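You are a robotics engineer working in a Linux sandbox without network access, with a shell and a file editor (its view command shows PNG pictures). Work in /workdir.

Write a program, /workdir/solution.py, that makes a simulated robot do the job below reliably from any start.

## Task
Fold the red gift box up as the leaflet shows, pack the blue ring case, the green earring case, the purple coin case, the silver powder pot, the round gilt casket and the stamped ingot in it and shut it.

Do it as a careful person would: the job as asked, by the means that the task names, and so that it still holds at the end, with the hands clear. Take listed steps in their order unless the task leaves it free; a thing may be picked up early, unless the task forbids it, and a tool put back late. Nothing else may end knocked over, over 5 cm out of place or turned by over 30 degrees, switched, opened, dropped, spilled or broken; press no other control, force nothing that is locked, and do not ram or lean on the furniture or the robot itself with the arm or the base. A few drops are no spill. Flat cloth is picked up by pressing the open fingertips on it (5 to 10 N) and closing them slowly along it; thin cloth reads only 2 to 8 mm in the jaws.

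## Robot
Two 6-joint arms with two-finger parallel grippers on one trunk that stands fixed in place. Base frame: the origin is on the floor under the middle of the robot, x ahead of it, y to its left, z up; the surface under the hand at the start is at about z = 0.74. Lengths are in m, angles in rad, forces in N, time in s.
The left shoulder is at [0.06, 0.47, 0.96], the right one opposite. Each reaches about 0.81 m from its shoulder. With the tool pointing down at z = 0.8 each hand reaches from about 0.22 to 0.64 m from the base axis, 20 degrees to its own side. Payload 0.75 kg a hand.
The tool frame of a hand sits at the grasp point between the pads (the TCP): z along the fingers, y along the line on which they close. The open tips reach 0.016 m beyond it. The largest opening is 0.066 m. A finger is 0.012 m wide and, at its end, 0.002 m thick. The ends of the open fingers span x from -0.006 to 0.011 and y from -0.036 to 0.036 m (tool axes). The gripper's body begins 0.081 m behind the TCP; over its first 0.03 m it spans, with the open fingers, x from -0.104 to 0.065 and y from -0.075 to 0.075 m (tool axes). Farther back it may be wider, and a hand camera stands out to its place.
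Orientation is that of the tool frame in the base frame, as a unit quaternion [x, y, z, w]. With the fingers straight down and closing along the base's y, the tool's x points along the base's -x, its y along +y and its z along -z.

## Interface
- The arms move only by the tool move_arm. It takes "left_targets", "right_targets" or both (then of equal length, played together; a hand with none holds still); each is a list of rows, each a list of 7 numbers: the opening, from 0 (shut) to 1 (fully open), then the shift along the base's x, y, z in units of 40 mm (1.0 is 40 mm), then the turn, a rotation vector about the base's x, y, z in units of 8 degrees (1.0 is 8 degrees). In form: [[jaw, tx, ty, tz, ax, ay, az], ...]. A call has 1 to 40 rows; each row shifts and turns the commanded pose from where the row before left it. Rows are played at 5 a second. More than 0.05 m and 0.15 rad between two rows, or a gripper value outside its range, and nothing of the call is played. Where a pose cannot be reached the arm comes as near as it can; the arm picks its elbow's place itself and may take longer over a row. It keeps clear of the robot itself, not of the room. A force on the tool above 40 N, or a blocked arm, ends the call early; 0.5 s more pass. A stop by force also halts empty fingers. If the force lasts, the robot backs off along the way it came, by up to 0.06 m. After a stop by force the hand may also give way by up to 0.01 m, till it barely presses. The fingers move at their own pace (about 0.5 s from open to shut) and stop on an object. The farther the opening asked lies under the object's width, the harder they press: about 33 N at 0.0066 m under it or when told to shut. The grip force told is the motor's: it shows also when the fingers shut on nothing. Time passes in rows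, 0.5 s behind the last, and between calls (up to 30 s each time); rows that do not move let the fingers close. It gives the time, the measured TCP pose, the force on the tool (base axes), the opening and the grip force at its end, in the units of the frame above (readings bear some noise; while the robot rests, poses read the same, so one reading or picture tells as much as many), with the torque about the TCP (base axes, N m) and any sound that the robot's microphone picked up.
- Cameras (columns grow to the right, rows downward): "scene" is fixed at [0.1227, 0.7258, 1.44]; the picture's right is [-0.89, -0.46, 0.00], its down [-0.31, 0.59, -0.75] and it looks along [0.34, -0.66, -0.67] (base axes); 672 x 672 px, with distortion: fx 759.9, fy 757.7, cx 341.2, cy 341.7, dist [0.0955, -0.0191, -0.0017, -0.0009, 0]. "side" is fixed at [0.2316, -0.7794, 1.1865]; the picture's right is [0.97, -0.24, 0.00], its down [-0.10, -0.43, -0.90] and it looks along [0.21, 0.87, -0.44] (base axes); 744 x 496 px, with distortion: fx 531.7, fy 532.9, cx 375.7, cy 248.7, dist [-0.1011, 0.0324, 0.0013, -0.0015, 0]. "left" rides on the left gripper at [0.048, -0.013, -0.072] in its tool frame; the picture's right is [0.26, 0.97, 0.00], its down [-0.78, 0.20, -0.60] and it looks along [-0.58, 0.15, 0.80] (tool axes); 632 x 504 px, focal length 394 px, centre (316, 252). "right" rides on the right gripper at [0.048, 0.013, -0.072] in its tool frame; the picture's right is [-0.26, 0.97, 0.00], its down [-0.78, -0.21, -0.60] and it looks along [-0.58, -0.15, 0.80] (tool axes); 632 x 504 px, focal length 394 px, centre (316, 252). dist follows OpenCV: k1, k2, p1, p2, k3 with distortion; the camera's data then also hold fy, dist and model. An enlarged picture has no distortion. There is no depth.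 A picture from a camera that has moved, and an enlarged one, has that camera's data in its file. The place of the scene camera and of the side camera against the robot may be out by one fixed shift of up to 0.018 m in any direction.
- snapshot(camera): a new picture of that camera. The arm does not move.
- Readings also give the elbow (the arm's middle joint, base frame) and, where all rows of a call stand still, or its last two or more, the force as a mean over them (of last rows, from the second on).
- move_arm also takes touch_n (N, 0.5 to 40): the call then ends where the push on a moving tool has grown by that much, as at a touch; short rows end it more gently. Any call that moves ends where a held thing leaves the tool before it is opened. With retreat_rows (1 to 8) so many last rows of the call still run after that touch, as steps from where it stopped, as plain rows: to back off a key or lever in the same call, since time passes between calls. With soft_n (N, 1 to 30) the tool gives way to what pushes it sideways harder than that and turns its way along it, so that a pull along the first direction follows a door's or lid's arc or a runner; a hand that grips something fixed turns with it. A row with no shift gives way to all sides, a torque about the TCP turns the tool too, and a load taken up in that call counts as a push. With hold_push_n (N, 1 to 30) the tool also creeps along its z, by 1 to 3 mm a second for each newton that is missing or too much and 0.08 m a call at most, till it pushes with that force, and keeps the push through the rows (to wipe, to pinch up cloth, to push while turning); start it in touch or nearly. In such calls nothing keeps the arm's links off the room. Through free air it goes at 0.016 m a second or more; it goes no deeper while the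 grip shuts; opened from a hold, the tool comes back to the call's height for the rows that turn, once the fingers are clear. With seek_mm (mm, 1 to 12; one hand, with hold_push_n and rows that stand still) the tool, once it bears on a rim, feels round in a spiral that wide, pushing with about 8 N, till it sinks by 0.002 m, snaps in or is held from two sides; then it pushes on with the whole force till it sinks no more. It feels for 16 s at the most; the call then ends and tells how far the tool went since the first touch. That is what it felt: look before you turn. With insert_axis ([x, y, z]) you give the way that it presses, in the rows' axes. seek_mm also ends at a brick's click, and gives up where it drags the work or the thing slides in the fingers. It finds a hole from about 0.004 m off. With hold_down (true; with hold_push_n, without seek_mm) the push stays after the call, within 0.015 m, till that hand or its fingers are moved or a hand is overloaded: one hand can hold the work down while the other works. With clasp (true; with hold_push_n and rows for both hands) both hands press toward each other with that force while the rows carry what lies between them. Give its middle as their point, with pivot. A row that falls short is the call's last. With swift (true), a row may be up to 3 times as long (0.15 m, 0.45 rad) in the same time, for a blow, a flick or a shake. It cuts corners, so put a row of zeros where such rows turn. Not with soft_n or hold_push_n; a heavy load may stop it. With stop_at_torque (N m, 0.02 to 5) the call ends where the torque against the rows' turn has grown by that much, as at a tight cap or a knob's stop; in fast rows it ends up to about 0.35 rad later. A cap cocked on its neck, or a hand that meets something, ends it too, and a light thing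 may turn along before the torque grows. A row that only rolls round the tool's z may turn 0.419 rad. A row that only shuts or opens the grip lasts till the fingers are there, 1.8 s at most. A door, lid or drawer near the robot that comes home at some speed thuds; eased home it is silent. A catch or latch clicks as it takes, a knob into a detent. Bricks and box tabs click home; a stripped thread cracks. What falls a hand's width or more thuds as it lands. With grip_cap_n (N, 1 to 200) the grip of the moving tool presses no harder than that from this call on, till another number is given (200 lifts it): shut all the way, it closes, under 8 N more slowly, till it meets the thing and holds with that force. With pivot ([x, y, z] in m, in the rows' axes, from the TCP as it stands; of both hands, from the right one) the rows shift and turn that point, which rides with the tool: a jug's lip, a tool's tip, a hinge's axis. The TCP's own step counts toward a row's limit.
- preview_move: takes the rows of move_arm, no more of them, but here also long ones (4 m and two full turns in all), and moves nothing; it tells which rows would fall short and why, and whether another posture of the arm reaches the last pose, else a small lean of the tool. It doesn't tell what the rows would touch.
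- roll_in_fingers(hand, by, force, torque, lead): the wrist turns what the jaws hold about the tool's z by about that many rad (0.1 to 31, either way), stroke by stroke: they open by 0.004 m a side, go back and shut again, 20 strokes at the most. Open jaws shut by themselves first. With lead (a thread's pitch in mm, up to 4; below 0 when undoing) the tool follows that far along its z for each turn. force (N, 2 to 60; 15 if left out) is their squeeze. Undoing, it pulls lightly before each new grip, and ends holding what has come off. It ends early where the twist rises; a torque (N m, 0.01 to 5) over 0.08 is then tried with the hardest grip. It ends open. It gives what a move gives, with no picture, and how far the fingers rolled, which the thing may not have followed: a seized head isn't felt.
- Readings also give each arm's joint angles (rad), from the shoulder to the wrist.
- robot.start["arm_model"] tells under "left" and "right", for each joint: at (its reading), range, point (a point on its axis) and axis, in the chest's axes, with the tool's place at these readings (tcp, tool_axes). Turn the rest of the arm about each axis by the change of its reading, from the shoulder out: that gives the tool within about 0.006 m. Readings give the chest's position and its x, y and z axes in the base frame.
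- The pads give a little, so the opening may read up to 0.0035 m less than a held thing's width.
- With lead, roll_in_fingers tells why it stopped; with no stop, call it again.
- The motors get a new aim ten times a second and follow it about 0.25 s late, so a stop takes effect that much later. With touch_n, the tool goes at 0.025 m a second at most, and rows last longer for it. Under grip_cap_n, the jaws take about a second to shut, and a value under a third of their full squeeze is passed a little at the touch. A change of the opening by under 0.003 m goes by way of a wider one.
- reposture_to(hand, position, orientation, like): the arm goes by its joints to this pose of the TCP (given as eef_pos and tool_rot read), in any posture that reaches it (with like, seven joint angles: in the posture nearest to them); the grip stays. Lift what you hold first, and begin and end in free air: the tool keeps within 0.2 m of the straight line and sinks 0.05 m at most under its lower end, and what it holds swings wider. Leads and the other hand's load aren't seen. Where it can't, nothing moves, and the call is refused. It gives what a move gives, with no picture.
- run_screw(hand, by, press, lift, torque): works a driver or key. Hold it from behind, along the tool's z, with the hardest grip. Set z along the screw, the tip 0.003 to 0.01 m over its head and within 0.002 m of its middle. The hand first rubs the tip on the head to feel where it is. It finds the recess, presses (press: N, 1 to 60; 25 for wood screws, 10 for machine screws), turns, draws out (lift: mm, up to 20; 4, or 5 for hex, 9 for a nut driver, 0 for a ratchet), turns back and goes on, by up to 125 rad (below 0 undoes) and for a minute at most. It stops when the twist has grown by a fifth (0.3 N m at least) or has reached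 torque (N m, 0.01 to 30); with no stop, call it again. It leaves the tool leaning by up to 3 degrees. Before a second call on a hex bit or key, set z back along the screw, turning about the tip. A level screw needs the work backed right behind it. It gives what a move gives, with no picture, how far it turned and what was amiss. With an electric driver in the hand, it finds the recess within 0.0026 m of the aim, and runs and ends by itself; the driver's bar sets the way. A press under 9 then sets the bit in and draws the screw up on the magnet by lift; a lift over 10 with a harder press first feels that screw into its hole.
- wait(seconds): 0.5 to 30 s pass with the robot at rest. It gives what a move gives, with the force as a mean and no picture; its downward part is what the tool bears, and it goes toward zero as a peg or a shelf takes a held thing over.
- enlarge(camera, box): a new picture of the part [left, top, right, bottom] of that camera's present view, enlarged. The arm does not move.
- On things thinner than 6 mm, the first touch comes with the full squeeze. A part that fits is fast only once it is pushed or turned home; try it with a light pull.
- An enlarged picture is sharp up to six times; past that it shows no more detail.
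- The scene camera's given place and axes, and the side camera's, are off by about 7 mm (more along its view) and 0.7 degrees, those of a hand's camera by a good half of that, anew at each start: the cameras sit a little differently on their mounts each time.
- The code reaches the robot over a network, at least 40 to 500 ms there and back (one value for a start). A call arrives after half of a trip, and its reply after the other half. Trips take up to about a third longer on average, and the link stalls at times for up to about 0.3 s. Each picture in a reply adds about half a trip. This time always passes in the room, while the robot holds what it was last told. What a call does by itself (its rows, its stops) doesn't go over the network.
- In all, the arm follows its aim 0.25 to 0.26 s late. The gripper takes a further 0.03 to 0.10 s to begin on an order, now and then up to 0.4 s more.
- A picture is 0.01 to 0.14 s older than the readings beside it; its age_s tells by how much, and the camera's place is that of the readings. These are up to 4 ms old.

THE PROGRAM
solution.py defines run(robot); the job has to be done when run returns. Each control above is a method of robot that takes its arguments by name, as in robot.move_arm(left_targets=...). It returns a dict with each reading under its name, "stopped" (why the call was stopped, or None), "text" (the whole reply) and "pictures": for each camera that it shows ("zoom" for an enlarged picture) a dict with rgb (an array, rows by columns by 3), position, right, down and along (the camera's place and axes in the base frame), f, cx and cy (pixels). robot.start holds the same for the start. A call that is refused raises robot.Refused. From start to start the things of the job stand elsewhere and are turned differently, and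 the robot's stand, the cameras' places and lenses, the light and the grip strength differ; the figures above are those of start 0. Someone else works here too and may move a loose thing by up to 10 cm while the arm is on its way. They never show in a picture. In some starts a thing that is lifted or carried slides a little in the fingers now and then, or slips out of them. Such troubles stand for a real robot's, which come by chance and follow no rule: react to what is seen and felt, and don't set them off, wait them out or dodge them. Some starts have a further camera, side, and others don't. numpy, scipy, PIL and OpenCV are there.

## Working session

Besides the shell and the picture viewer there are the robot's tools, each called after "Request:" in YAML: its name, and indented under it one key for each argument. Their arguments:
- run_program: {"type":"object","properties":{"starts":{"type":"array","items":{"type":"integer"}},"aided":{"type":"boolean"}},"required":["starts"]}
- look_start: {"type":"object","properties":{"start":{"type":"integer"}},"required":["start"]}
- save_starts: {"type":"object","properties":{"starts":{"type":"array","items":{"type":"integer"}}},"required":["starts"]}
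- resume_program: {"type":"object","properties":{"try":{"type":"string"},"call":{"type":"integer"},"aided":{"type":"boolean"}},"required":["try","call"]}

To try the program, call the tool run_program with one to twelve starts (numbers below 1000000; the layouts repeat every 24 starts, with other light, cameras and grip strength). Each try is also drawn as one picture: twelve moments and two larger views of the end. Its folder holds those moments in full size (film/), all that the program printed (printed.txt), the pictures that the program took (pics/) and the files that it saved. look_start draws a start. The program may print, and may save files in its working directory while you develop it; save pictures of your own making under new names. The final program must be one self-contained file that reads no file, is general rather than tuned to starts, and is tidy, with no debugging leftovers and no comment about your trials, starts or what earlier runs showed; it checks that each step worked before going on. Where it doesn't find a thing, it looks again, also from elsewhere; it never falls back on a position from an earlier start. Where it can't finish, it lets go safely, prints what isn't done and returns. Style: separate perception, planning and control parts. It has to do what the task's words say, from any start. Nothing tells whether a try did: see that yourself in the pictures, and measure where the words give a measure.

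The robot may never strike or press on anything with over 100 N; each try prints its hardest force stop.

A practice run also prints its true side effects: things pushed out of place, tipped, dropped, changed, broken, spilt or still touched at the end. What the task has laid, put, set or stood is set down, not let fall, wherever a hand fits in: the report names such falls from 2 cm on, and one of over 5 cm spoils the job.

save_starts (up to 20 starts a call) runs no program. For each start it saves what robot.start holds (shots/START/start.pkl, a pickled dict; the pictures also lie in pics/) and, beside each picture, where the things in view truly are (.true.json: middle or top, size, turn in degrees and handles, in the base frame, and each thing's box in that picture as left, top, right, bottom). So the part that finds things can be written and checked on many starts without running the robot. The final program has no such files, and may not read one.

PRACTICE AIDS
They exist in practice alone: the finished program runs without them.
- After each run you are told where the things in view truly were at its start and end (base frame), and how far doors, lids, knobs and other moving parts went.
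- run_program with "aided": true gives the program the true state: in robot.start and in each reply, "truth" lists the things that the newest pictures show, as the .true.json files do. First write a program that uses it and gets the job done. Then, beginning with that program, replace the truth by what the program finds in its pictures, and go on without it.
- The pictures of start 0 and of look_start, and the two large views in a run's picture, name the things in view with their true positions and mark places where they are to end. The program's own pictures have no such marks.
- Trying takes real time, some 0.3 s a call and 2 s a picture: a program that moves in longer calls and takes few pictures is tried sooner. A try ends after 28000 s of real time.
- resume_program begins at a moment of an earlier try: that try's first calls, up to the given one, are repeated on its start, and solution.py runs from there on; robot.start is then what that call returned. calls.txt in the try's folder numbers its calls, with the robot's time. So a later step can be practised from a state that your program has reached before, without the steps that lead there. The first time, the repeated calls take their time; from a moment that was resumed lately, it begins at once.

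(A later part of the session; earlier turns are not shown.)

View /workdir/shots/0/pics/000_scene.png

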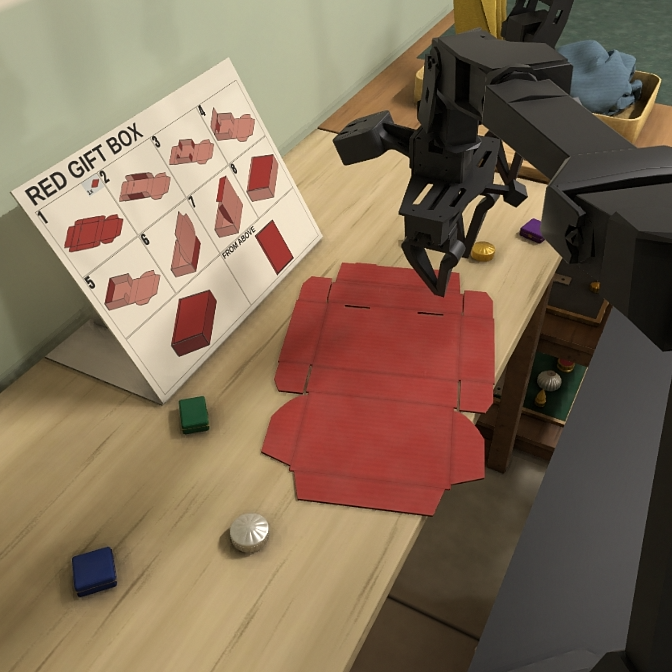

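```bash
cd /workdir; cat > solution.py <<'E'
import pickle
def run(robot):
    print([a for a in dir(robot) if not a.startswith('_')])
    for t in robot.start.get('truth',[]): print(t)
    for box in ([10,50,330,400],[30,160,180,310],[120,90,270,240],[140,140,310,310],[250,250,510,520],[290,250,420,380],[380,250,510,380],[250,370,400,520],[380,370,510,520]):
        r=robot.enlarge(camera='scene',box=box)
        print(r['text'], {k:(v if k!='rgb' else v.shape) for k,v in r['pictures']['zoom'].items()})
    r=robot.enlarge(camera='side',box=[450,80,660,310])
    r=robot.enlarge(camera='side',box=[260,200,500,350])
    r=robot.enlarge(camera='side',box=[240,0,420,190])
    r=robot.preview_move(left_targets=[[1,0,0,-5,0,0,0]])
    print(r)
E
python3 -c "
import json,glob
for s in range(21,40):
    d={}
    for f in glob.glob(f'shots/{s}/pics/*.true.json'):
        for t in json.load(open(f))['things']: d[t['name']]=t
    b=d['red gift box']
    print(s,b['centre'],b['yaw'], [(k[:12],v.get('centre',[0,0])[:2]) for k,v in d.items() if not k.startswith('red gift')])
"
```

```text
21 [0.431, -0.061, 0.741] 13.0 [('blue ring ca', [0.557, 0.42]), ('green earrin', [0.448, 0.379]), ('purple coin ', [0.598, -0.258]), ('silver powde', [0.364, 0.348]), ('round gilt c', [0.47, -0.443]), ('stamped ingo', [0.722, -0.223]), ('blue work t-', [0.399, -0.809])]
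22 [0.485, 0.01, 0.741] -6.0 [('blue ring ca', [0.434, 0.335]), ('green earrin', [0.543, 0.362]), ('purple coin ', [0.647, -0.347]), ('silver powde', [0.593, 0.436]), ('round gilt c', [0.442, -0.201]), ('stamped ingo', [0.531, -0.297])]
23 [0.439, 0.069, 0.741] -11.0 [('blue ring ca', [0.373, 0.423]), ('green earrin', [0.693, 0.321]), ('purple coin ', [0.443, -0.265]), ('silver powde', [0.558, 0.432]), ('round gilt c', [0.519, -0.262]), ('stamped ingo', [0.338, -0.191])]
24 [0.438, -0.005, 0.741] 19.0 [('blue ring ca', [0.552, 0.462]), ('green earrin', [0.59, 0.241]), ('purple coin ', [0.336, -0.35]), ('silver powde', [0.438, 0.352]), ('round gilt c', [0.393, -0.255]), ('stamped ingo', [0.494, -0.246])]
25 [0.475, 0.004, 0.741] -6.0 [('blue ring ca', [0.583, 0.388]), ('green earrin', [0.32, 0.223]), ('purple coin ', [0.568, -0.333]), ('silver powde', [0.431, 0.338]), ('round gilt c', [0.379, -0.24]), ('stamped ingo', [0.368, -0.331])]
26 [0.425, 0.047, 0.741] -25.0 [('blue ring ca', [0.468, 0.39]), ('green earrin', [0.372, 0.373]), ('purple coin ', [0.479, -0.194]), ('silver powde', [0.451, 0.467]), ('round gilt c', [0.547, -0.199]), ('stamped ingo', [0.36, -0.398]), ('blue work t-', [0.399, -0.759]), ('washing bask', [0.485, -0.756]), ('pink polishi', [0.633, -0.703]), ('wooden cloth', [0.455, -0.555])]
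27 [0.447, -0.121, 0.741] -11.0 [('blue ring ca', [0.544, 0.217]), ('green earrin', [0.403, 0.402]), ('purple coin ', [0.437, -0.362]), ('silver powde', [0.365, 0.329]), ('round gilt c', [0.416, -0.472]), ('stamped ingo', [0.536, -0.367])]
28 [0.447, -0.114, 0.741] 13.0 [('blue ring ca', [0.497, 0.233]), ('green earrin', [0.581, 0.237]), ('purple coin ', [0.474, -0.474]), ('silver powde', [0.379, 0.29]), ('round gilt c', [0.482, -0.402]), ('stamped ingo', [0.305, -0.223])]
29 [0.456, -0.042, 0.741] 3.0 [('blue ring ca', [0.622, 0.405]), ('green earrin', [0.334, 0.342]), ('purple coin ', [0.418, -0.273]), ('silver powde', [0.409, 0.334]), ('round gilt c', [0.585, -0.263]), ('stamped ingo', [0.425, -0.357])]
30 [0.455, -0.005, 0.741] 2.0 [('blue ring ca', [0.34, 0.334]), ('green earrin', [0.563, 0.363]), ('purple coin ', [0.408, -0.257]), ('silver powde', [0.446, 0.339]), ('round gilt c', [0.56, -0.212]), ('stamped ingo', [0.506, -0.301])]
31 [0.461, -0.071, 0.741] 20.0 [('blue ring ca', [0.376, 0.277]), ('green earrin', [0.388, 0.411]), ('purple coin ', [0.389, -0.418]), ('silver powde', [0.541, 0.375]), ('round gilt c', [0.318, -0.286]), ('stamped ingo', [0.638, -0.411])]
32 [0.455, 0.085, 0.741] 25.0 [('blue ring ca', [0.509, 0.388]), ('green earrin', [0.402, 0.513]), ('purple coin ', [0.525, -0.331]), ('silver powde', [0.634, 0.44]), ('round gilt c', [0.432, -0.143]), ('stamped ingo', [0.528, -0.183])]
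33 [0.419, -0.042, 0.741] 7.0 [('blue ring ca', [0.664, 0.365]), ('green earrin', [0.483, 0.416]), ('purple coin ', [0.399, -0.418]), ('silver powde', [0.416, 0.374]), ('round gilt c', [0.571, -0.289]), ('stamped ingo', [0.46, -0.252])]
34 [0.43, -0.106, 0.741] -8.0 [('blue ring ca', [0.502, 0.432]), ('green earrin', [0.588, 0.188]), ('purple coin ', [0.424, -0.429]), ('silver powde', [0.426, 0.251]), ('round gilt c', [0.608, -0.275]), ('stamped ingo', [0.428, -0.324])]
35 [0.479, 0.035, 0.741] 2.0 [('blue ring ca', [0.543, 0.421]), ('green earrin', [0.443, 0.375]), ('purple coin ', [0.382, -0.201]), ('silver powde', [0.368, 0.362]), ('round gilt c', [0.684, -0.359]), ('stamped ingo', [0.461, -0.312])]
36 [0.473, -0.032, 0.741] 22.0 [('blue ring ca', [0.464, 0.315]), ('green earrin', [0.541, 0.275]), ('purple coin ', [0.419, -0.428]), ('silver powde', [0.645, 0.268]), ('round gilt c', [0.344, -0.389]), ('stamped ingo', [0.548, -0.419])]
37 [0.467, -0.12, 0.741] 14.0 [('blue ring ca', [0.341, 0.211]), ('green earrin', [0.434, 0.375]), ('purple coin ', [0.633, -0.394]), ('silver powde', [0.606, 0.201]), ('round gilt c', [0.707, -0.326]), ('stamped ingo', [0.459, -0.385]), ('blue work t-', [0.399, -0.909]), ('wooden cloth', [0.455, -0.705])]
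38 [0.454, -0.03, 0.741] -10.0 [('blue ring ca', [0.497, 0.305]), ('green earrin', [0.351, 0.311]), ('purple coin ', [0.348, -0.317]), ('silver powde', [0.465, 0.44]), ('round gilt c', [0.504, -0.466]), ('stamped ingo', [0.451, -0.264])]
39 [0.455, -0.056, 0.741] 7.0 [('blue ring ca', [0.408, 0.312]), ('green earrin', [0.582, 0.318]), ('purple coin ', [0.587, -0.371]), ('silver powde', [0.501, 0.351]), ('round gilt c', [0.34, -0.392]), ('stamped ingo', [0.43, -0.294])]
```

Request:
run_program:
  starts: [0]
  aided: true

```text
start 0: the program ran to its end; ended at 4 s after 13 calls; force stops 0; side effects: none; picture: runs/003_start0/film.png
truly, at the start (base frame, m): red gift box middle [0.438, -0.005, 0.741], turned 19.0 degrees; blue ring case middle [0.552, 0.461, 0.75], turned 47.0 degrees; red gift box inside top [0.438, -0.004, 0.743], turned 19.0 degrees; green earring case middle [0.59, 0.241, 0.749], turned -49.0 degrees; purple coin case middle [0.335, -0.35, 0.748], turned 166.0 degrees; silver powder pot middle [0.438, 0.351, 0.75], turned -133.0 degrees; round gilt casket middle [0.392, -0.256, 0.75], turned -58.0 degrees; stamped ingot middle [0.494, -0.247, 0.748], turned -142.0 degrees; red gift box left front ear middle [0.356, -0.134, 0.741], turned to -0.0 degrees (shut 90.0, open 0.0); red gift box left side middle [0.325, -0.044, 0.741], turned to 0.0 degrees (shut 90.0, open 0.0); red gift box left lid wing middle [0.275, 0.132, 0.741], turned to 0.0 degrees (shut 90.0, open 0.0); red gift box lid middle [0.38, 0.165, 0.741], turned to -0.0 degrees (shut 90.0, open 0.0); red gift box left back ear middle [0.295, 0.043, 0.741], turned to 0.0 degrees (shut 90.0, open 0.0); red gift box back wall middle [0.408, 0.082,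 0.741], turned to -0.0 degrees (shut 90.0, open 0.0); red gift box lid flap middle [0.353, 0.244, 0.741], turned to 0.0 degrees (shut 90.0, open 0.0); red gift box front wall middle [0.469, -0.093, 0.741], turned to -0.0 degrees (shut 90.0, open 0.0)
truly, at the end (base frame, m): red gift box middle [0.438, -0.005, 0.741], turned 19.0 degrees; blue ring case middle [0.552, 0.461, 0.75], turned 47.0 degrees; red gift box inside top [0.438, -0.004, 0.743], turned 19.0 degrees; green earring case middle [0.59, 0.241, 0.749], turned -49.0 degrees; purple coin case middle [0.335, -0.35, 0.748], turned 166.0 degrees; silver powder pot middle [0.438, 0.351, 0.75], turned -133.0 degrees; round gilt casket middle [0.392, -0.256, 0.75], turned -58.0 degrees; stamped ingot middle [0.494, -0.247, 0.748], turned -142.0 degrees; red gift box left front ear middle [0.356, -0.134, 0.741], turned to -0.0 degrees (shut 90.0, open 0.0); red gift box left side middle [0.325, -0.044, 0.741], turned to 0.0 degrees (shut 90.0, open 0.0); red gift box left lid wing middle [0.275, 0.132, 0.741], turned to 0.0 degrees (shut 90.0, open 0.0); red gift box lid middle [0.38, 0.165, 0.741], turned to -0.0 degrees (shut 90.0, open 0.0); red gift box left back ear middle [0.295, 0.043, 0.741], turned to 0.0 degrees (shut 90.0, open 0.0); red gift box back wall middle [0.408, 0.082, 0.741], turned to -0.0 degrees (shut 90.0, open 0.0); red gift box lid flap middle [0.353, 0.244, 0.741], turned to 0.0 degrees (shut 90.0, open 0.0); red gift box front wall middle [0.469, -0.093, 0.741], turned to -0.0 degrees (shut 90.0, open 0.0)
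truly, parts that move: red gift box left front ear turns from 90 (shut) to 0 (open) degrees: -0 at the start, -0 to -0 on the way, -0 at the end; red gift box left side turns from 90 (shut) to 0 (open) degrees: 0 at the start, 0 to 0 on the way, 0 at the end; red gift box left lid wing turns from 90 (shut) to 0 (open) degrees: 0 at the start, 0 to 0 on the way, 0 at the end; red gift box lid turns from 90 (shut) to 0 (open) degrees: -0 at the start, -0 to -0 on the way, -0 at the end; red gift box left back ear turns from 90 (shut) to 0 (open) degrees: 0 at the start, 0 to 0 on the way, 0 at the end; red gift box back wall turns from 90 (shut) to 0 (open) degrees: -0 at the start, -0 to -0 on the way, -0 at the end; red gift box lid flap turns from 90 (shut) to 0 (open) degrees: 0 at the start, 0 to 0 on the way, 0 at the end; red gift box front wall turns from 90 (shut) to 0 (open) degrees: -0 at the start, -0 to -0 on the way, -0 at the end
4, 0.76]}, {'name': 'red gift box inside', 'top': [0.438, -0.004, 0.743], 'size': [0.166, 0.101], 'yaw': 19.0}, {'name': 'green earring case', 'centre': [0.59, 0.241, 0.749], 'size': [0.046, 0.032, 0.018], 'yaw': -49.0, 'tilt': 0, 'foot_top_z': [0.74, 0.758]}, {'name': 'purple coin case', 'centre': [0.335, -0.35, 0.748], 'size': [0.04, 0.04, 0.016], 'yaw': 166.0, 'tilt': 0, 'foot_top_z': [0.74, 0.756]}, {'name': 'silver powder pot', 'centre': [0.438, 0.351, 0.75], 'size': [0.04, 0.04, 0.02], 'yaw': -133.0, 'tilt': 0, 'foot_top_z': [0.74, 0.76]}, {'name': 'round gilt casket', 'centre': [0.392, -0.256, 0.75], 'size': [0.037, 0.037, 0.02], 'yaw': -58.0, 'tilt': 0, 'foot_top_z': [0.74, 0.76]}, {'name': 'stamped ingot', 'centre': [0.494, -0.247, 0.748], 'size': [0.05, 0.024, 0.016], 'yaw': -142.0, 'tilt': 0, 'foot_top_z': [0.74, 0.756]},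 {'name': 'red gift box left front ear', 'centre': [0.356, -0.134, 0.741], 'handles': [[0.372, -0.153, 0.741]], 'moves': 'turns', 'axis': [-0.95, -0.33, 0.0], 'pivot': [0.346, -0.107, 0.741], 'now': -0.0, 'shut_open': [90.0, 0.0]}, {'name': 'red gift box left side', 'centre': [0.325, -0.044, 0.741], 'moves': 'turns', 'axis': [-0.33, 0.95, 0.0], 'pivot': [0.347, -0.037, 0.741], 'now': 0.0, 'shut_open': [90.0, 0.0]}, {'name': 'red gift box left lid wing', 'centre': [0.275, 0.132, 0.741], 'handles': [[0.259, 0.138, 0.741]], 'moves': 'turns', 'axis': [-0.33, 0.95, 0.0], 'pivot': [0.293, 0.135, 0.741], 'now': 0.0, 'shut_open': [90.0, 0.0]}, {'name': 'red gift box lid', 'centre': [0.38, 0.165, 0.741], 'moves': 'turns', 'axis': [0.95, 0.33, 0.0], 'pivot': [0.401, 0.105, 0.741], 'now': -0.0, 'shut_open': [90.0, 0.0]}, {'name': 'red gift box left back ear', 'centre': [0.295, 0.043, 0.741], 'handles': [[0.297, 0.065, 0.741]], 'moves': 'turns', 'axis': [0.95, 0.33, 0.0], 'pivot': [0.303, 0.018, 0.741], 'now': 0.0, 'shut_open': [90.0, 0.0]}, {'name': 'red gift box back wall', 'centre': [0.408, 0.082, 0.741], 'moves': 'turns', 'axis': [0.95, 0.33, 0.0], 'pivot': [0.416, 0.06, 0.741], 'now': -0.0, 'shut_open': [90.0, 0.0]}, {'name': 'red gift box lid flap', 'centre': [0.353, 0.244, 0.741], 'handles': [[0.349, 0.255, 0.741]], 'moves': 'turns', 'axis': [0.95, 0.33, 0.0], 'pivot': [0.359, 0.226, 0.741], 'now': 0.0, 'shut_open': [90.0, 0.0]}, {'name': 'red gift box front wall', 'centre': [0.469, -0.093, 0.741], 'moves': 'turns', 'axis': [-0.95, -0.33, 0.0], 'pivot': [0.461, -0.071, 0.741], 'now': -0.0, 'shut_open': [90.0, 0.0]}], 'pictures': {}}
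```

```bash
cd /workdir/runs/003_start0; ls -R . | head -50; head -c 7000 printed.txt; cat calls.txt
```

```text
.:
calls.txt
film
film.png
pics
printed.txt
solution.py

./film:
00_0s.png
01_0s.png
02_0s.png
03_0s.png
04_0s.png
05_0s.png
06_4s.png
07_4s.png
08_4s.png
09_4s.png
10_4s.png
11_4s.png

./pics:
000_left.json
000_left.png
000_right.json
000_right.png
000_scene.json
000_scene.png
000_side.json
000_side.png
001_zoom.json
001_zoom.png
002_zoom.json
002_zoom.png
003_zoom.json
003_zoom.png
004_zoom.json
004_zoom.png
005_zoom.json
005_zoom.png
006_zoom.json
006_zoom.png
007_zoom.json
007_zoom.png
008_zoom.json
008_zoom.png
009_zoom.json
009_zoom.png
010_zoom.json
['Refused', 'start']
{'name': 'red gift box', 'centre': [0.438, -0.005, 0.741], 'size': [0.193, 0.138, 0.003], 'yaw': 19.0, 'tilt': 0, 'foot_top_z': [0.74, 0.743]}
{'name': 'blue ring case', 'centre': [0.552, 0.461, 0.75], 'size': [0.038, 0.038, 0.02], 'yaw': 47.0, 'tilt': 0, 'foot_top_z': [0.74, 0.76]}
{'name': 'red gift box inside', 'top': [0.438, -0.004, 0.743], 'size': [0.166, 0.101], 'yaw': 19.0}
{'name': 'green earring case', 'centre': [0.59, 0.241, 0.749], 'size': [0.046, 0.032, 0.018], 'yaw': -49.0, 'tilt': 0, 'foot_top_z': [0.74, 0.758]}
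{'name': 'purple coin case', 'centre': [0.335, -0.35, 0.748], 'size': [0.04, 0.04, 0.016], 'yaw': 166.0, 'tilt': 0, 'foot_top_z': [0.74, 0.756]}
{'name': 'silver powder pot', 'centre': [0.438, 0.351, 0.75], 'size': [0.04, 0.04, 0.02], 'yaw': -133.0, 'tilt': 0, 'foot_top_z': [0.74, 0.76]}
{'name': 'round gilt casket', 'centre': [0.392, -0.256, 0.75], 'size': [0.037, 0.037, 0.02], 'yaw': -58.0, 'tilt': 0, 'foot_top_z': [0.74, 0.76]}
{'name': 'stamped ingot', 'centre': [0.494, -0.247, 0.748], 'size': [0.05, 0.024, 0.016], 'yaw': -142.0, 'tilt': 0, 'foot_top_z': [0.74, 0.756]}
{'name': 'red gift box left front ear', 'centre': [0.356, -0.134, 0.741], 'handles': [[0.372, -0.153, 0.741]], 'moves': 'turns', 'axis': [-0.95, -0.33, 0.0], 'pivot': [0.346, -0.107, 0.741], 'now': -0.0, 'shut_open': [90.0, 0.0]}
{'name': 'red gift box left side', 'centre': [0.325, -0.044, 0.741], 'moves': 'turns', 'axis': [-0.33, 0.95, 0.0], 'pivot': [0.347, -0.037, 0.741], 'now': 0.0, 'shut_open': [90.0, 0.0]}
{'name': 'red gift box left lid wing', 'centre': [0.275, 0.132, 0.741], 'handles': [[0.259, 0.138, 0.741]], 'moves': 'turns', 'axis': [-0.33, 0.95, 0.0], 'pivot': [0.293, 0.135, 0.741], 'now': 0.0, 'shut_open': [90.0, 0.0]}
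{'name': 'red gift box lid', 'centre': [0.38, 0.165, 0.741], 'moves': 'turns', 'axis': [0.95, 0.33, 0.0], 'pivot': [0.401, 0.105, 0.741], 'now': -0.0, 'shut_open': [90.0, 0.0]}
{'name': 'red gift box left back ear', 'centre': [0.295, 0.043, 0.741], 'handles': [[0.297, 0.065, 0.741]], 'moves': 'turns', 'axis': [0.95, 0.33, 0.0], 'pivot': [0.303, 0.018, 0.741], 'now': 0.0, 'shut_open': [90.0, 0.0]}
{'name': 'red gift box back wall', 'centre': [0.408, 0.082, 0.741], 'moves': 'turns', 'axis': [0.95, 0.33, 0.0], 'pivot': [0.416, 0.06, 0.741], 'now': -0.0, 'shut_open': [90.0, 0.0]}
{'name': 'red gift box lid flap', 'centre': [0.353, 0.244, 0.741], 'handles': [[0.349, 0.255, 0.741]], 'moves': 'turns', 'axis': [0.95, 0.33, 0.0], 'pivot': [0.359, 0.226, 0.741], 'now': 0.0, 'shut_open': [90.0, 0.0]}
{'name': 'red gift box front wall', 'centre': [0.469, -0.093, 0.741], 'moves': 'turns', 'axis': [-0.95, -0.33, 0.0], 'pivot': [0.461, -0.071, 0.741], 'now': -0.0, 'shut_open': [90.0, 0.0]}
1.94 times; it has an f, cx and cy of its own {'position': array([0.1227, 0.7258, 1.44  ]), 'right': array([-0.887 , -0.4617,  0.    ]), 'down': array([-0.3077,  0.5911, -0.7456]), 'along': array([ 0.3443, -0.6614, -0.6664]), 'f': 1473.3, 'cx': 652.3, 'cy': 558.5, 'age_s': 0.039, 'rgb': (672, 672, 3)}
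4.51 times; it has an f, cx and cy of its own {'position': array([0.1227, 0.7258, 1.44  ]), 'right': array([-0.887 , -0.4617,  0.    ]), 'down': array([-0.3077,  0.5911, -0.7456]), 'along': array([ 0.3443, -0.6614, -0.6664]), 'f': 3424.8, 'cx': 1385.1, 'cy': 812.0, 'age_s': 0.03, 'rgb': (672, 672, 3)}
4.52 times; it has an f, cx and cy of its own {'position': array([0.1227, 0.7258, 1.44  ]), 'right': array([-0.887 , -0.4617,  0.    ]), 'down': array([-0.3077,  0.5911, -0.7456]), 'along': array([ 0.3443, -0.6614, -0.6664]), 'f': 3437.7, 'cx': 989.7, 'cy': 1127.7, 'age_s': 0.044, 'rgb': (672, 672, 3)}
3.97 times; it has an f, cx and cy of its own {'position': array([0.1227, 0.7258, 1.44  ]), 'right': array([-0.887 , -0.4617,  0.    ]), 'down': array([-0.3077,  0.5911, -0.7456]), 'along': array([ 0.3443, -0.6614, -0.6664]), 'f': 3019.2, 'cx': 794.0, 'cy': 797.0, 'age_s': 0.035, 'rgb': (672, 672, 3)}
2.49 times; it has an f, cx and cy of its own {'position': array([0.1227, 0.7258, 1.44  ]), 'right': array([-0.887 , -0.4617,  0.    ]), 'down': array([-0.3077,  0.5911, -0.7456]), 'along': array([ 0.3443, -0.6614, -0.6664]), 'f': 1892.4, 'cx': 239.9, 'cy': 228.4, 'age_s': 0.049, 'rgb': (672, 672, 3)}
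5.16 times; it has an f, cx and cy of its own {'position': array([0.1227, 0.7258, 1.44  ]), 'right': array([-0.887 , -0.4617,  0.    ]), 'down': array([-0.3077,  0.5911, -0.7456]), 'along': array([ 0.3443, -0.6614, -0.6664]), 'f': 3924.6, 'cx': 264.7, 'cy': 473.7, 'age_s': 0.05, 'rgb': (672, 672, 3)}
5.16 times; it has an f, cx and cy of its own {'position': array([0.1227, 0.7258, 1.44  ]), 'right': array([-0.887 , -0.4617,  0.    ]), 'down': array([-0.3077,  0.5911, -0.7456]), 'along': array([ 0.3443, -0.6614, -0.6664]), 'f': 3924.6, 'cx': -198.1, 'cy': 473.7, 'age_s': 0.03, 'rgb': (672, 672, 3)}
4.49 times; it has an f, cx and cy of its own {'position': array([0.1227, 0.7258, 1.44  ]), 'right': array([-0.887 , -0.4617,  0.    ]), 'down': array([-0.3077,  0.5911, -0.7456]), 'along': array([ 0.3443, -0.6614, -0.6664]), 'f': 3408.3, 'cx': 408.1, 'cy': -127.1, 'age_s': 0.021, 'rgb': (672, 672, 3)}
4.49 times; it has an f, cx and cy of its own {'position': array([0.1227, 0.7258, 1.44  ]), 'right': array([-0.887 , -0.4617,  0.    ]), 'down': array([-0.3077,  0.5911, -0.7456]), 'along': array([ 0.3443, -0.6614, -0.6664]), 'f': 3410.2, 'cx': -128.1, 'cy': -127.4, 'age_s': 0.022, 'rgb': (672, 672, 3)}
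{'stopped': None, 'text': 'every row is in reach', 'every row is in reach': '', 'truth': [{'name': 'red gift box', 'centre': [0.438, -0.005, 0.741], 'size': [0.193, 0.138, 0.003], 'yaw': 19.0, 'tilt': 0, 'foot_top_z': [0.74, 0.743]}, {'name': 'blue ring case', 'centre': [0.552, 0.461, 0.75], 'size': [0.038, 0.038, 0.02], 'yaw': 47.0, 'tilt': 0, 'foot_top_z': [0.74, 0.76]}, {'name': 'red gift box inside', 'top': [0.438, -0.004, 0.743], 'size': [0.166, 0.101], 'yaw': 19.0}, {'name': 'green earring case', 'centre': [0.59, 0.241, 0.749], 'size': [0.046, 0.032, 0.018], 'yaw': -49.0, 'tilt': 0, 'foot_top_z': [0.74, 0.758]}, {'name': 'purple coin case', 'centre': [0.335, -0.35, 0.748], 'size': [0.04, 0.04, 0.016], 'yaw': 166.0, 'tilt': 0, 'foot_top_z': [0.74, 0.756]}, {'name': 'silver powder pot', 'centre': [0.438, 0.351, 0.75], 'size': [0.04, 0.04, 0.02], 'yaw': -133.0, 'tilt': 0, 'foot_top_z': [0.74, 0.76]}, {'name': 'round gilt casket', 'centre': [0.392, -0.256, 0.75], 'size': [0.037, 0.037, 0.02], 'yaw': -58.0, 'tilt': 0, 'foot_top_z': [0.74, 0.76]}, {'name': 'stamped ingot', 'centre': [0.494, -0.247, 0.748], 'size': [0.05, 0.024, 0.016], 'yaw': -142.0, 'tilt': 0, 'foot_top_z': [0.74, 0.756]}, {'name': 'red gift box left front ear', 'centre': [0.356, -0.134, 0.741], 'handles': [[0.372, -0.153, 0.741]], 'moves': 'turns', 'axis': [-0.95, -0.33, 0.0], 'pivot': [0.346, -0.107, 0.741], 'now': -0.0, 'shut_open': [90.0, 0.0]}, {'name': 'red gift box left side', 'centre': [0.325, -0.044, 0.7411 0.2 s enlarge
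2 0.5 s enlarge
3 0.7 s enlarge
4 1.0 s enlarge
5 1.3 s enlarge
6 1.6 s enlarge
7 1.9 s enlarge
8 2.2 s enlarge
9 2.5 s enlarge
10 2.8 s enlarge
11 3.0 s enlarge
12 3.3 s enlarge
13 3.6 s preview_move
```

View /workdir/runs/003_start0/pics/002_zoom.png

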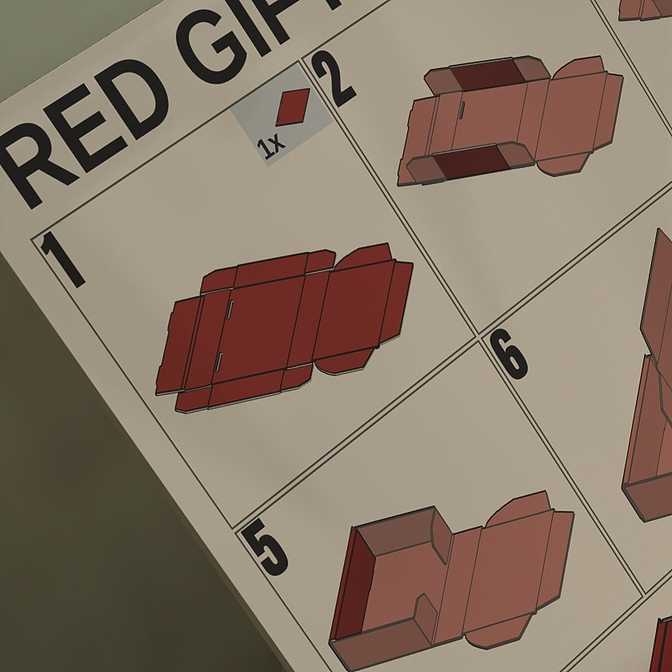

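View /workdir/runs/003_start0/pics/003_zoom.png

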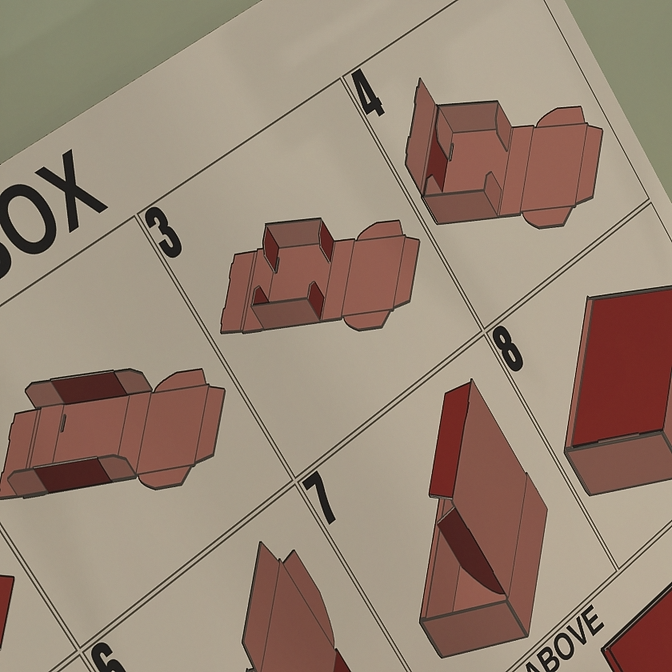

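View /workdir/runs/003_start0/pics/004_zoom.png

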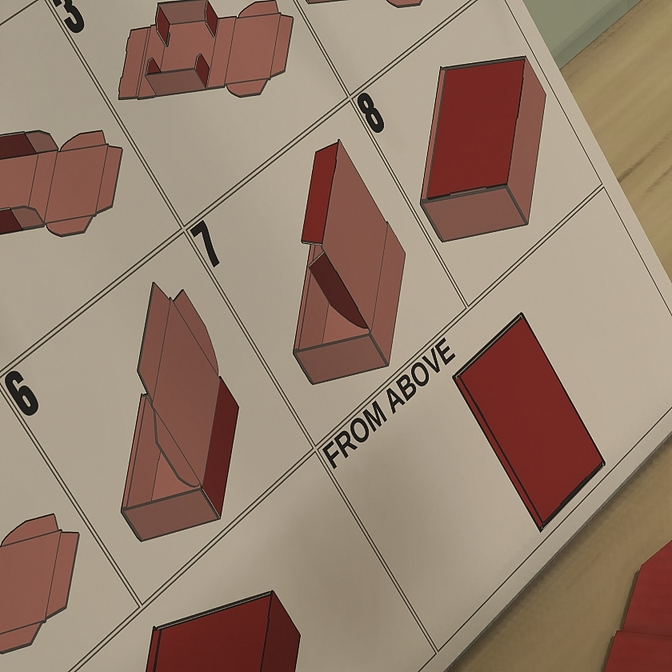

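View /workdir/runs/003_start0/pics/005_zoom.png

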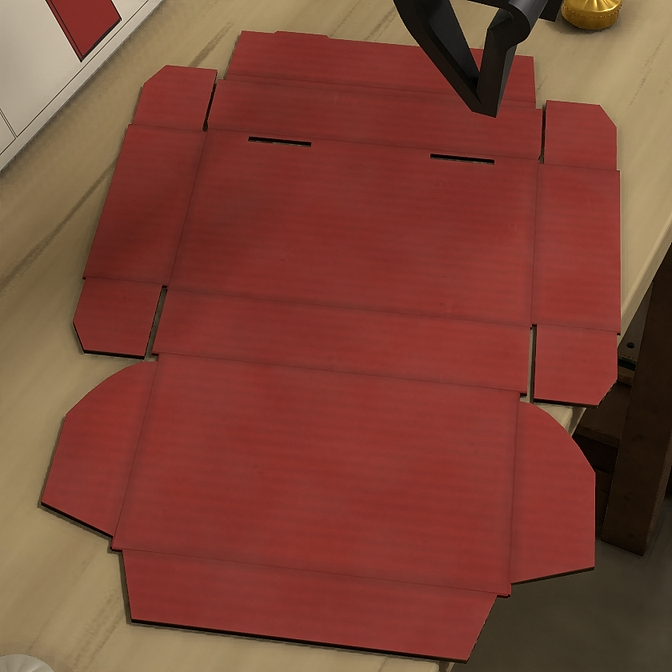

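View /workdir/runs/003_start0/pics/012_zoom.png

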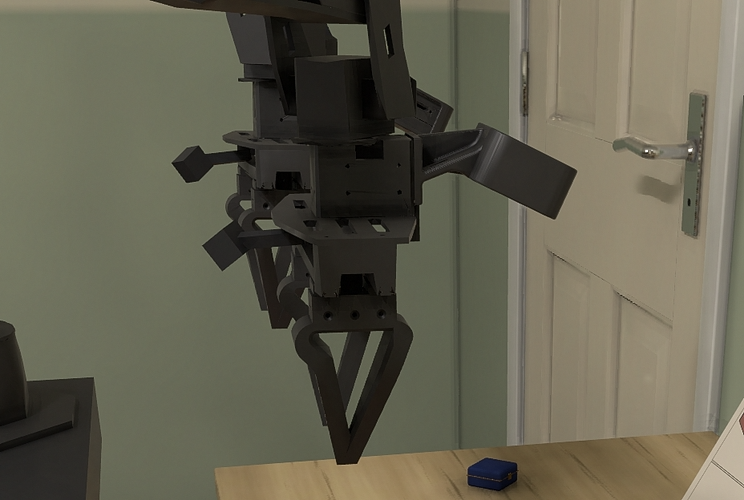

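View /workdir/runs/003_start0/film.png

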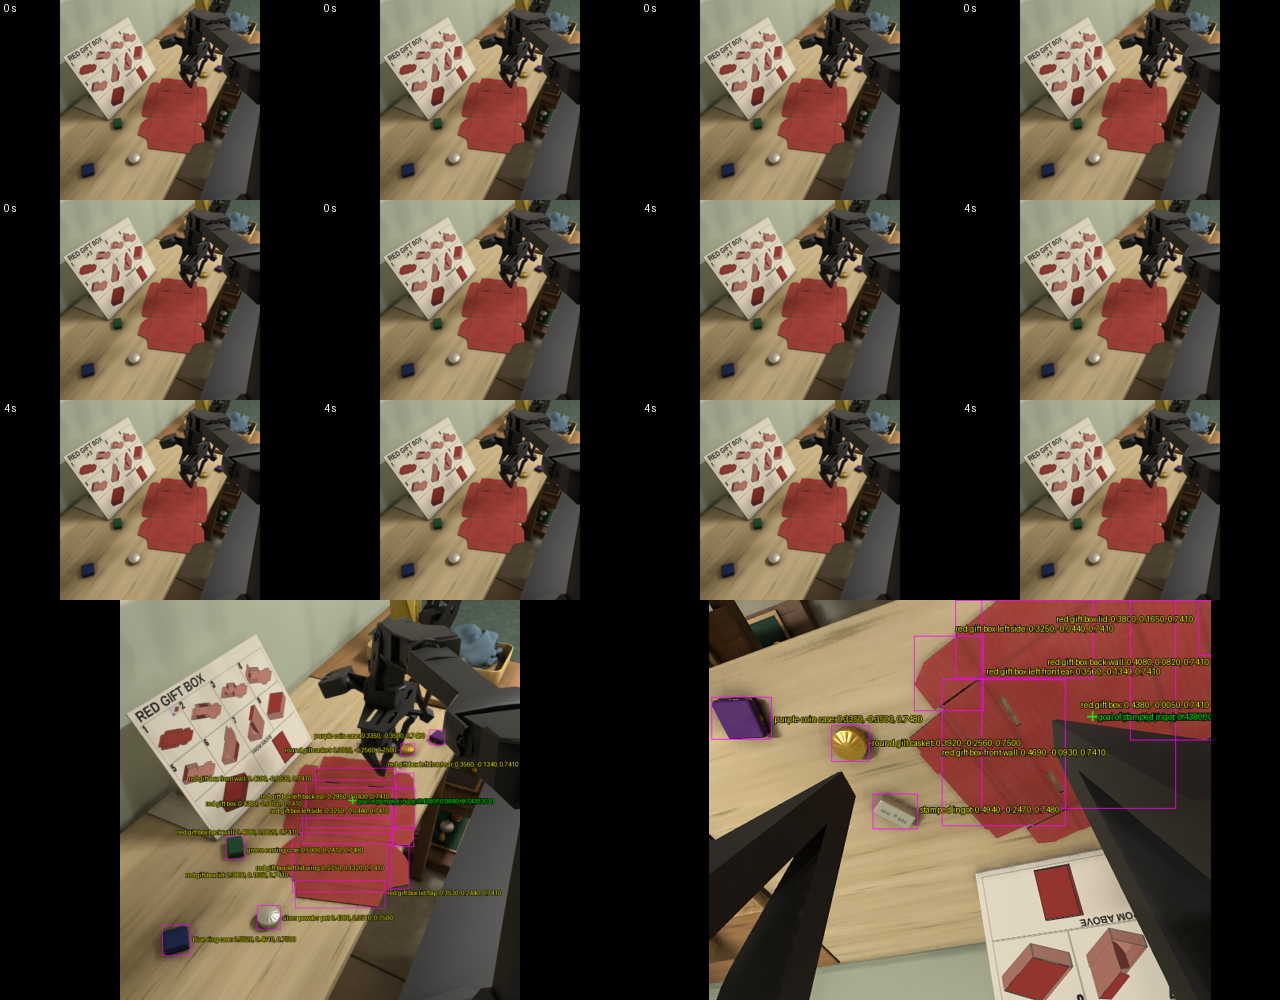

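```bash
cd /workdir; mkdir -p tmp; cat > util.py <<'E'
import numpy as np, cv2, json, pickle, glob
def load(s): return pickle.load(open(f'/workdir/shots/{s}/start.pkl','rb'))
def truth(s):
    d={}
    for f in glob.glob(f'/workdir/shots/{s}/pics/*.true.json'):
        for t in json.load(open(f))['things']: d[t['name']]=t
    return d
def loadpic(path):
    p=json.load(open(path[:-4]+'.json'))
    for k in ('position','right','down','along','dist'):
        if k in p: p[k]=np.array(p[k])
    p['rgb']=cv2.imread(path)[:,:,::-1].copy()
    return p
def proj(p,P):
    P=np.asarray(P,float)-p['position']
    x=P@p['right'];y=P@p['down'];z=P@p['along']
    x=x/z;y=y/z
    if p.get('dist') is not None:
        k1,k2,p1,p2,k3=p['dist']; r2=x*x+y*y; g=1+k1*r2+k2*r2*r2+k3*r2**3
        x,y=x*g+2*p1*x*y+p2*(r2+2*x*x), y*g+p1*(r2+2*y*y)+2*p2*x*y
    return np.stack([x*p['f']+p['cx'],y*p.get('fy',p['f'])+p['cy']],-1)
def topdown(p,c,yaw,xr,yr,res,z=0.743):
    xs=np.arange(xr[0],xr[1],res); ys=np.arange(yr[0],yr[1],res)
    X,Y=np.meshgrid(xs,ys)
    cs,sn=np.cos(yaw),np.sin(yaw)
    P=np.stack([c[0]+cs*X-sn*Y,c[1]+sn*X+cs*Y,np.full_like(X,z)],-1)
    uv=proj(p,P).astype(np.float32)-0.5
    return cv2.remap(p['rgb'],uv[...,0],uv[...,1],cv2.INTER_LINEAR)
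def save(n,im): cv2.imwrite(n,im[:,:,::-1] if im.ndim==3 else im)
def montage(ims,cols,size=None):
    if size: ims=[cv2.resize(i,size,interpolation=cv2.INTER_AREA) for i in ims]
    h=max(i.shape[0] for i in ims);w=max(i.shape[1] for i in ims)
    rows=(len(ims)+cols-1)//cols
    M=np.zeros((rows*h,cols*w,3),np.uint8)
    for k,i in enumerate(ims): M[k//cols*h:k//cols*h+i.shape[0],k%cols*w:k%cols*w+i.shape[1]]=i
    return M
E
python3 -c "
from util import *
ims=[]
for s in range(24):
    st=load(s); p=st['pictures']['scene']
    if s<10 : print(s,p['position'],p['along'],p['f'],p['rgb'].shape, st['pictures']['side']['position'],st['left_eef_pos'],st['arm_model']['left']['point'][1],st['chest position'])
    ims.append(p['rgb'])
save('tmp/m.png',montage(ims[:12],4,(400,400)))
ims=[]
for s in range(24):
    p=load(s)['pictures']['scene']
    im=topdown(p,(0,0),0,(0.2,0.9),(-0.6,0.6),0.003,0.74)[::-1].copy()
    cv2.line(im,(33,0),(33,400),(0,255,0),1)
    ims.append(im)
save('tmp/m2.png',montage(ims,8))
"
```

```text
0 [0.1227 0.7258 1.44  ] [ 0.3443 -0.6614 -0.6664] 759.9 (672, 672, 3) [ 0.2316 -0.7794  1.1865] [0.3268, 0.1336, 0.9996] [0.06, 0.47, 0.0] [-0.0001, -0.0001, 0.9599]
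1 [ 0.1189 -0.7257  1.3299] [ 0.3499  0.7324 -0.5841] 767.0 (672, 672, 3) [0.0964 0.8495 1.1555] [0.3229, 0.1442, 1.0485] [0.06, 0.47, 0.0] [0.0001, -0.0001, 0.96]
2 [-0.5845 -0.9602  1.8747] [ 0.5482  0.592  -0.5908] 897.9 (672, 672, 3) [0.0869 0.8611 1.2226] [0.3979, 0.2885, 1.0736] [0.06, 0.47, 0.0] [0.0, -0.0001, 0.9601]
3 [0.0018 0.3638 1.6404] [ 0.3931 -0.316  -0.8635] 598.7 (672, 672, 3) [0.0098 1.0749 1.4027] [0.344, 0.074, 0.9979] [0.06, 0.47, 0.0] [0.0, 0.0001, 0.9599]
4 [ 0.1693 -0.8389  1.3385] [ 0.2834  0.783  -0.5537] 738.0 (672, 672, 3) [0.3413 0.7614 1.134 ] [0.3329, 0.1167, 1.016] [0.06, 0.47, 0.0] [-0.0002, -0.0, 0.9599]
5 [-0.4206  0.9148  2.0836] [ 0.4687 -0.5056 -0.7244] 897.9 (672, 672, 3) [ 0.2102 -0.8338  1.172 ] [0.3923, 0.1407, 0.9776] [0.06, 0.47, 0.0] [0.0, -0.0001, 0.9601]
6 [-0.417   0.9451  1.9532] [ 0.5166 -0.5476 -0.6582] 897.9 (672, 672, 3) [0.1436 0.8385 1.0443] [0.4352, 0.2692, 0.9967] [0.06, 0.47, 0.0] [-0.0001, 0.0, 0.9598]
7 [ 0.5582 -0.8058  1.3869] [-0.1183  0.7757 -0.6199] 632.5 (672, 672, 3) [0.054  0.8422 1.1706] [0.3402, 0.0934, 1.0222] [0.06, 0.47, 0.0] [0.0, -0.0001, 0.9599]
8 [ 0.0152 -0.3545  1.6222] [ 0.4159  0.5007 -0.7592] 562.9 (672, 672, 3) [0.1924 0.9378 1.219 ] [0.4315, 0.3505, 1.0445] [0.06, 0.47, 0.0] [0.0, 0.0001, 0.9601]
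9 [0.529  0.8564 1.7967] [-0.1279 -0.616  -0.7773] 878.6 (672, 672, 3) [ 0.084  -0.7631  1.2213] [0.3302, 0.1257, 1.0545] [0.06, 0.47, 0.0] [-0.0001, -0.0001, 0.96]
```

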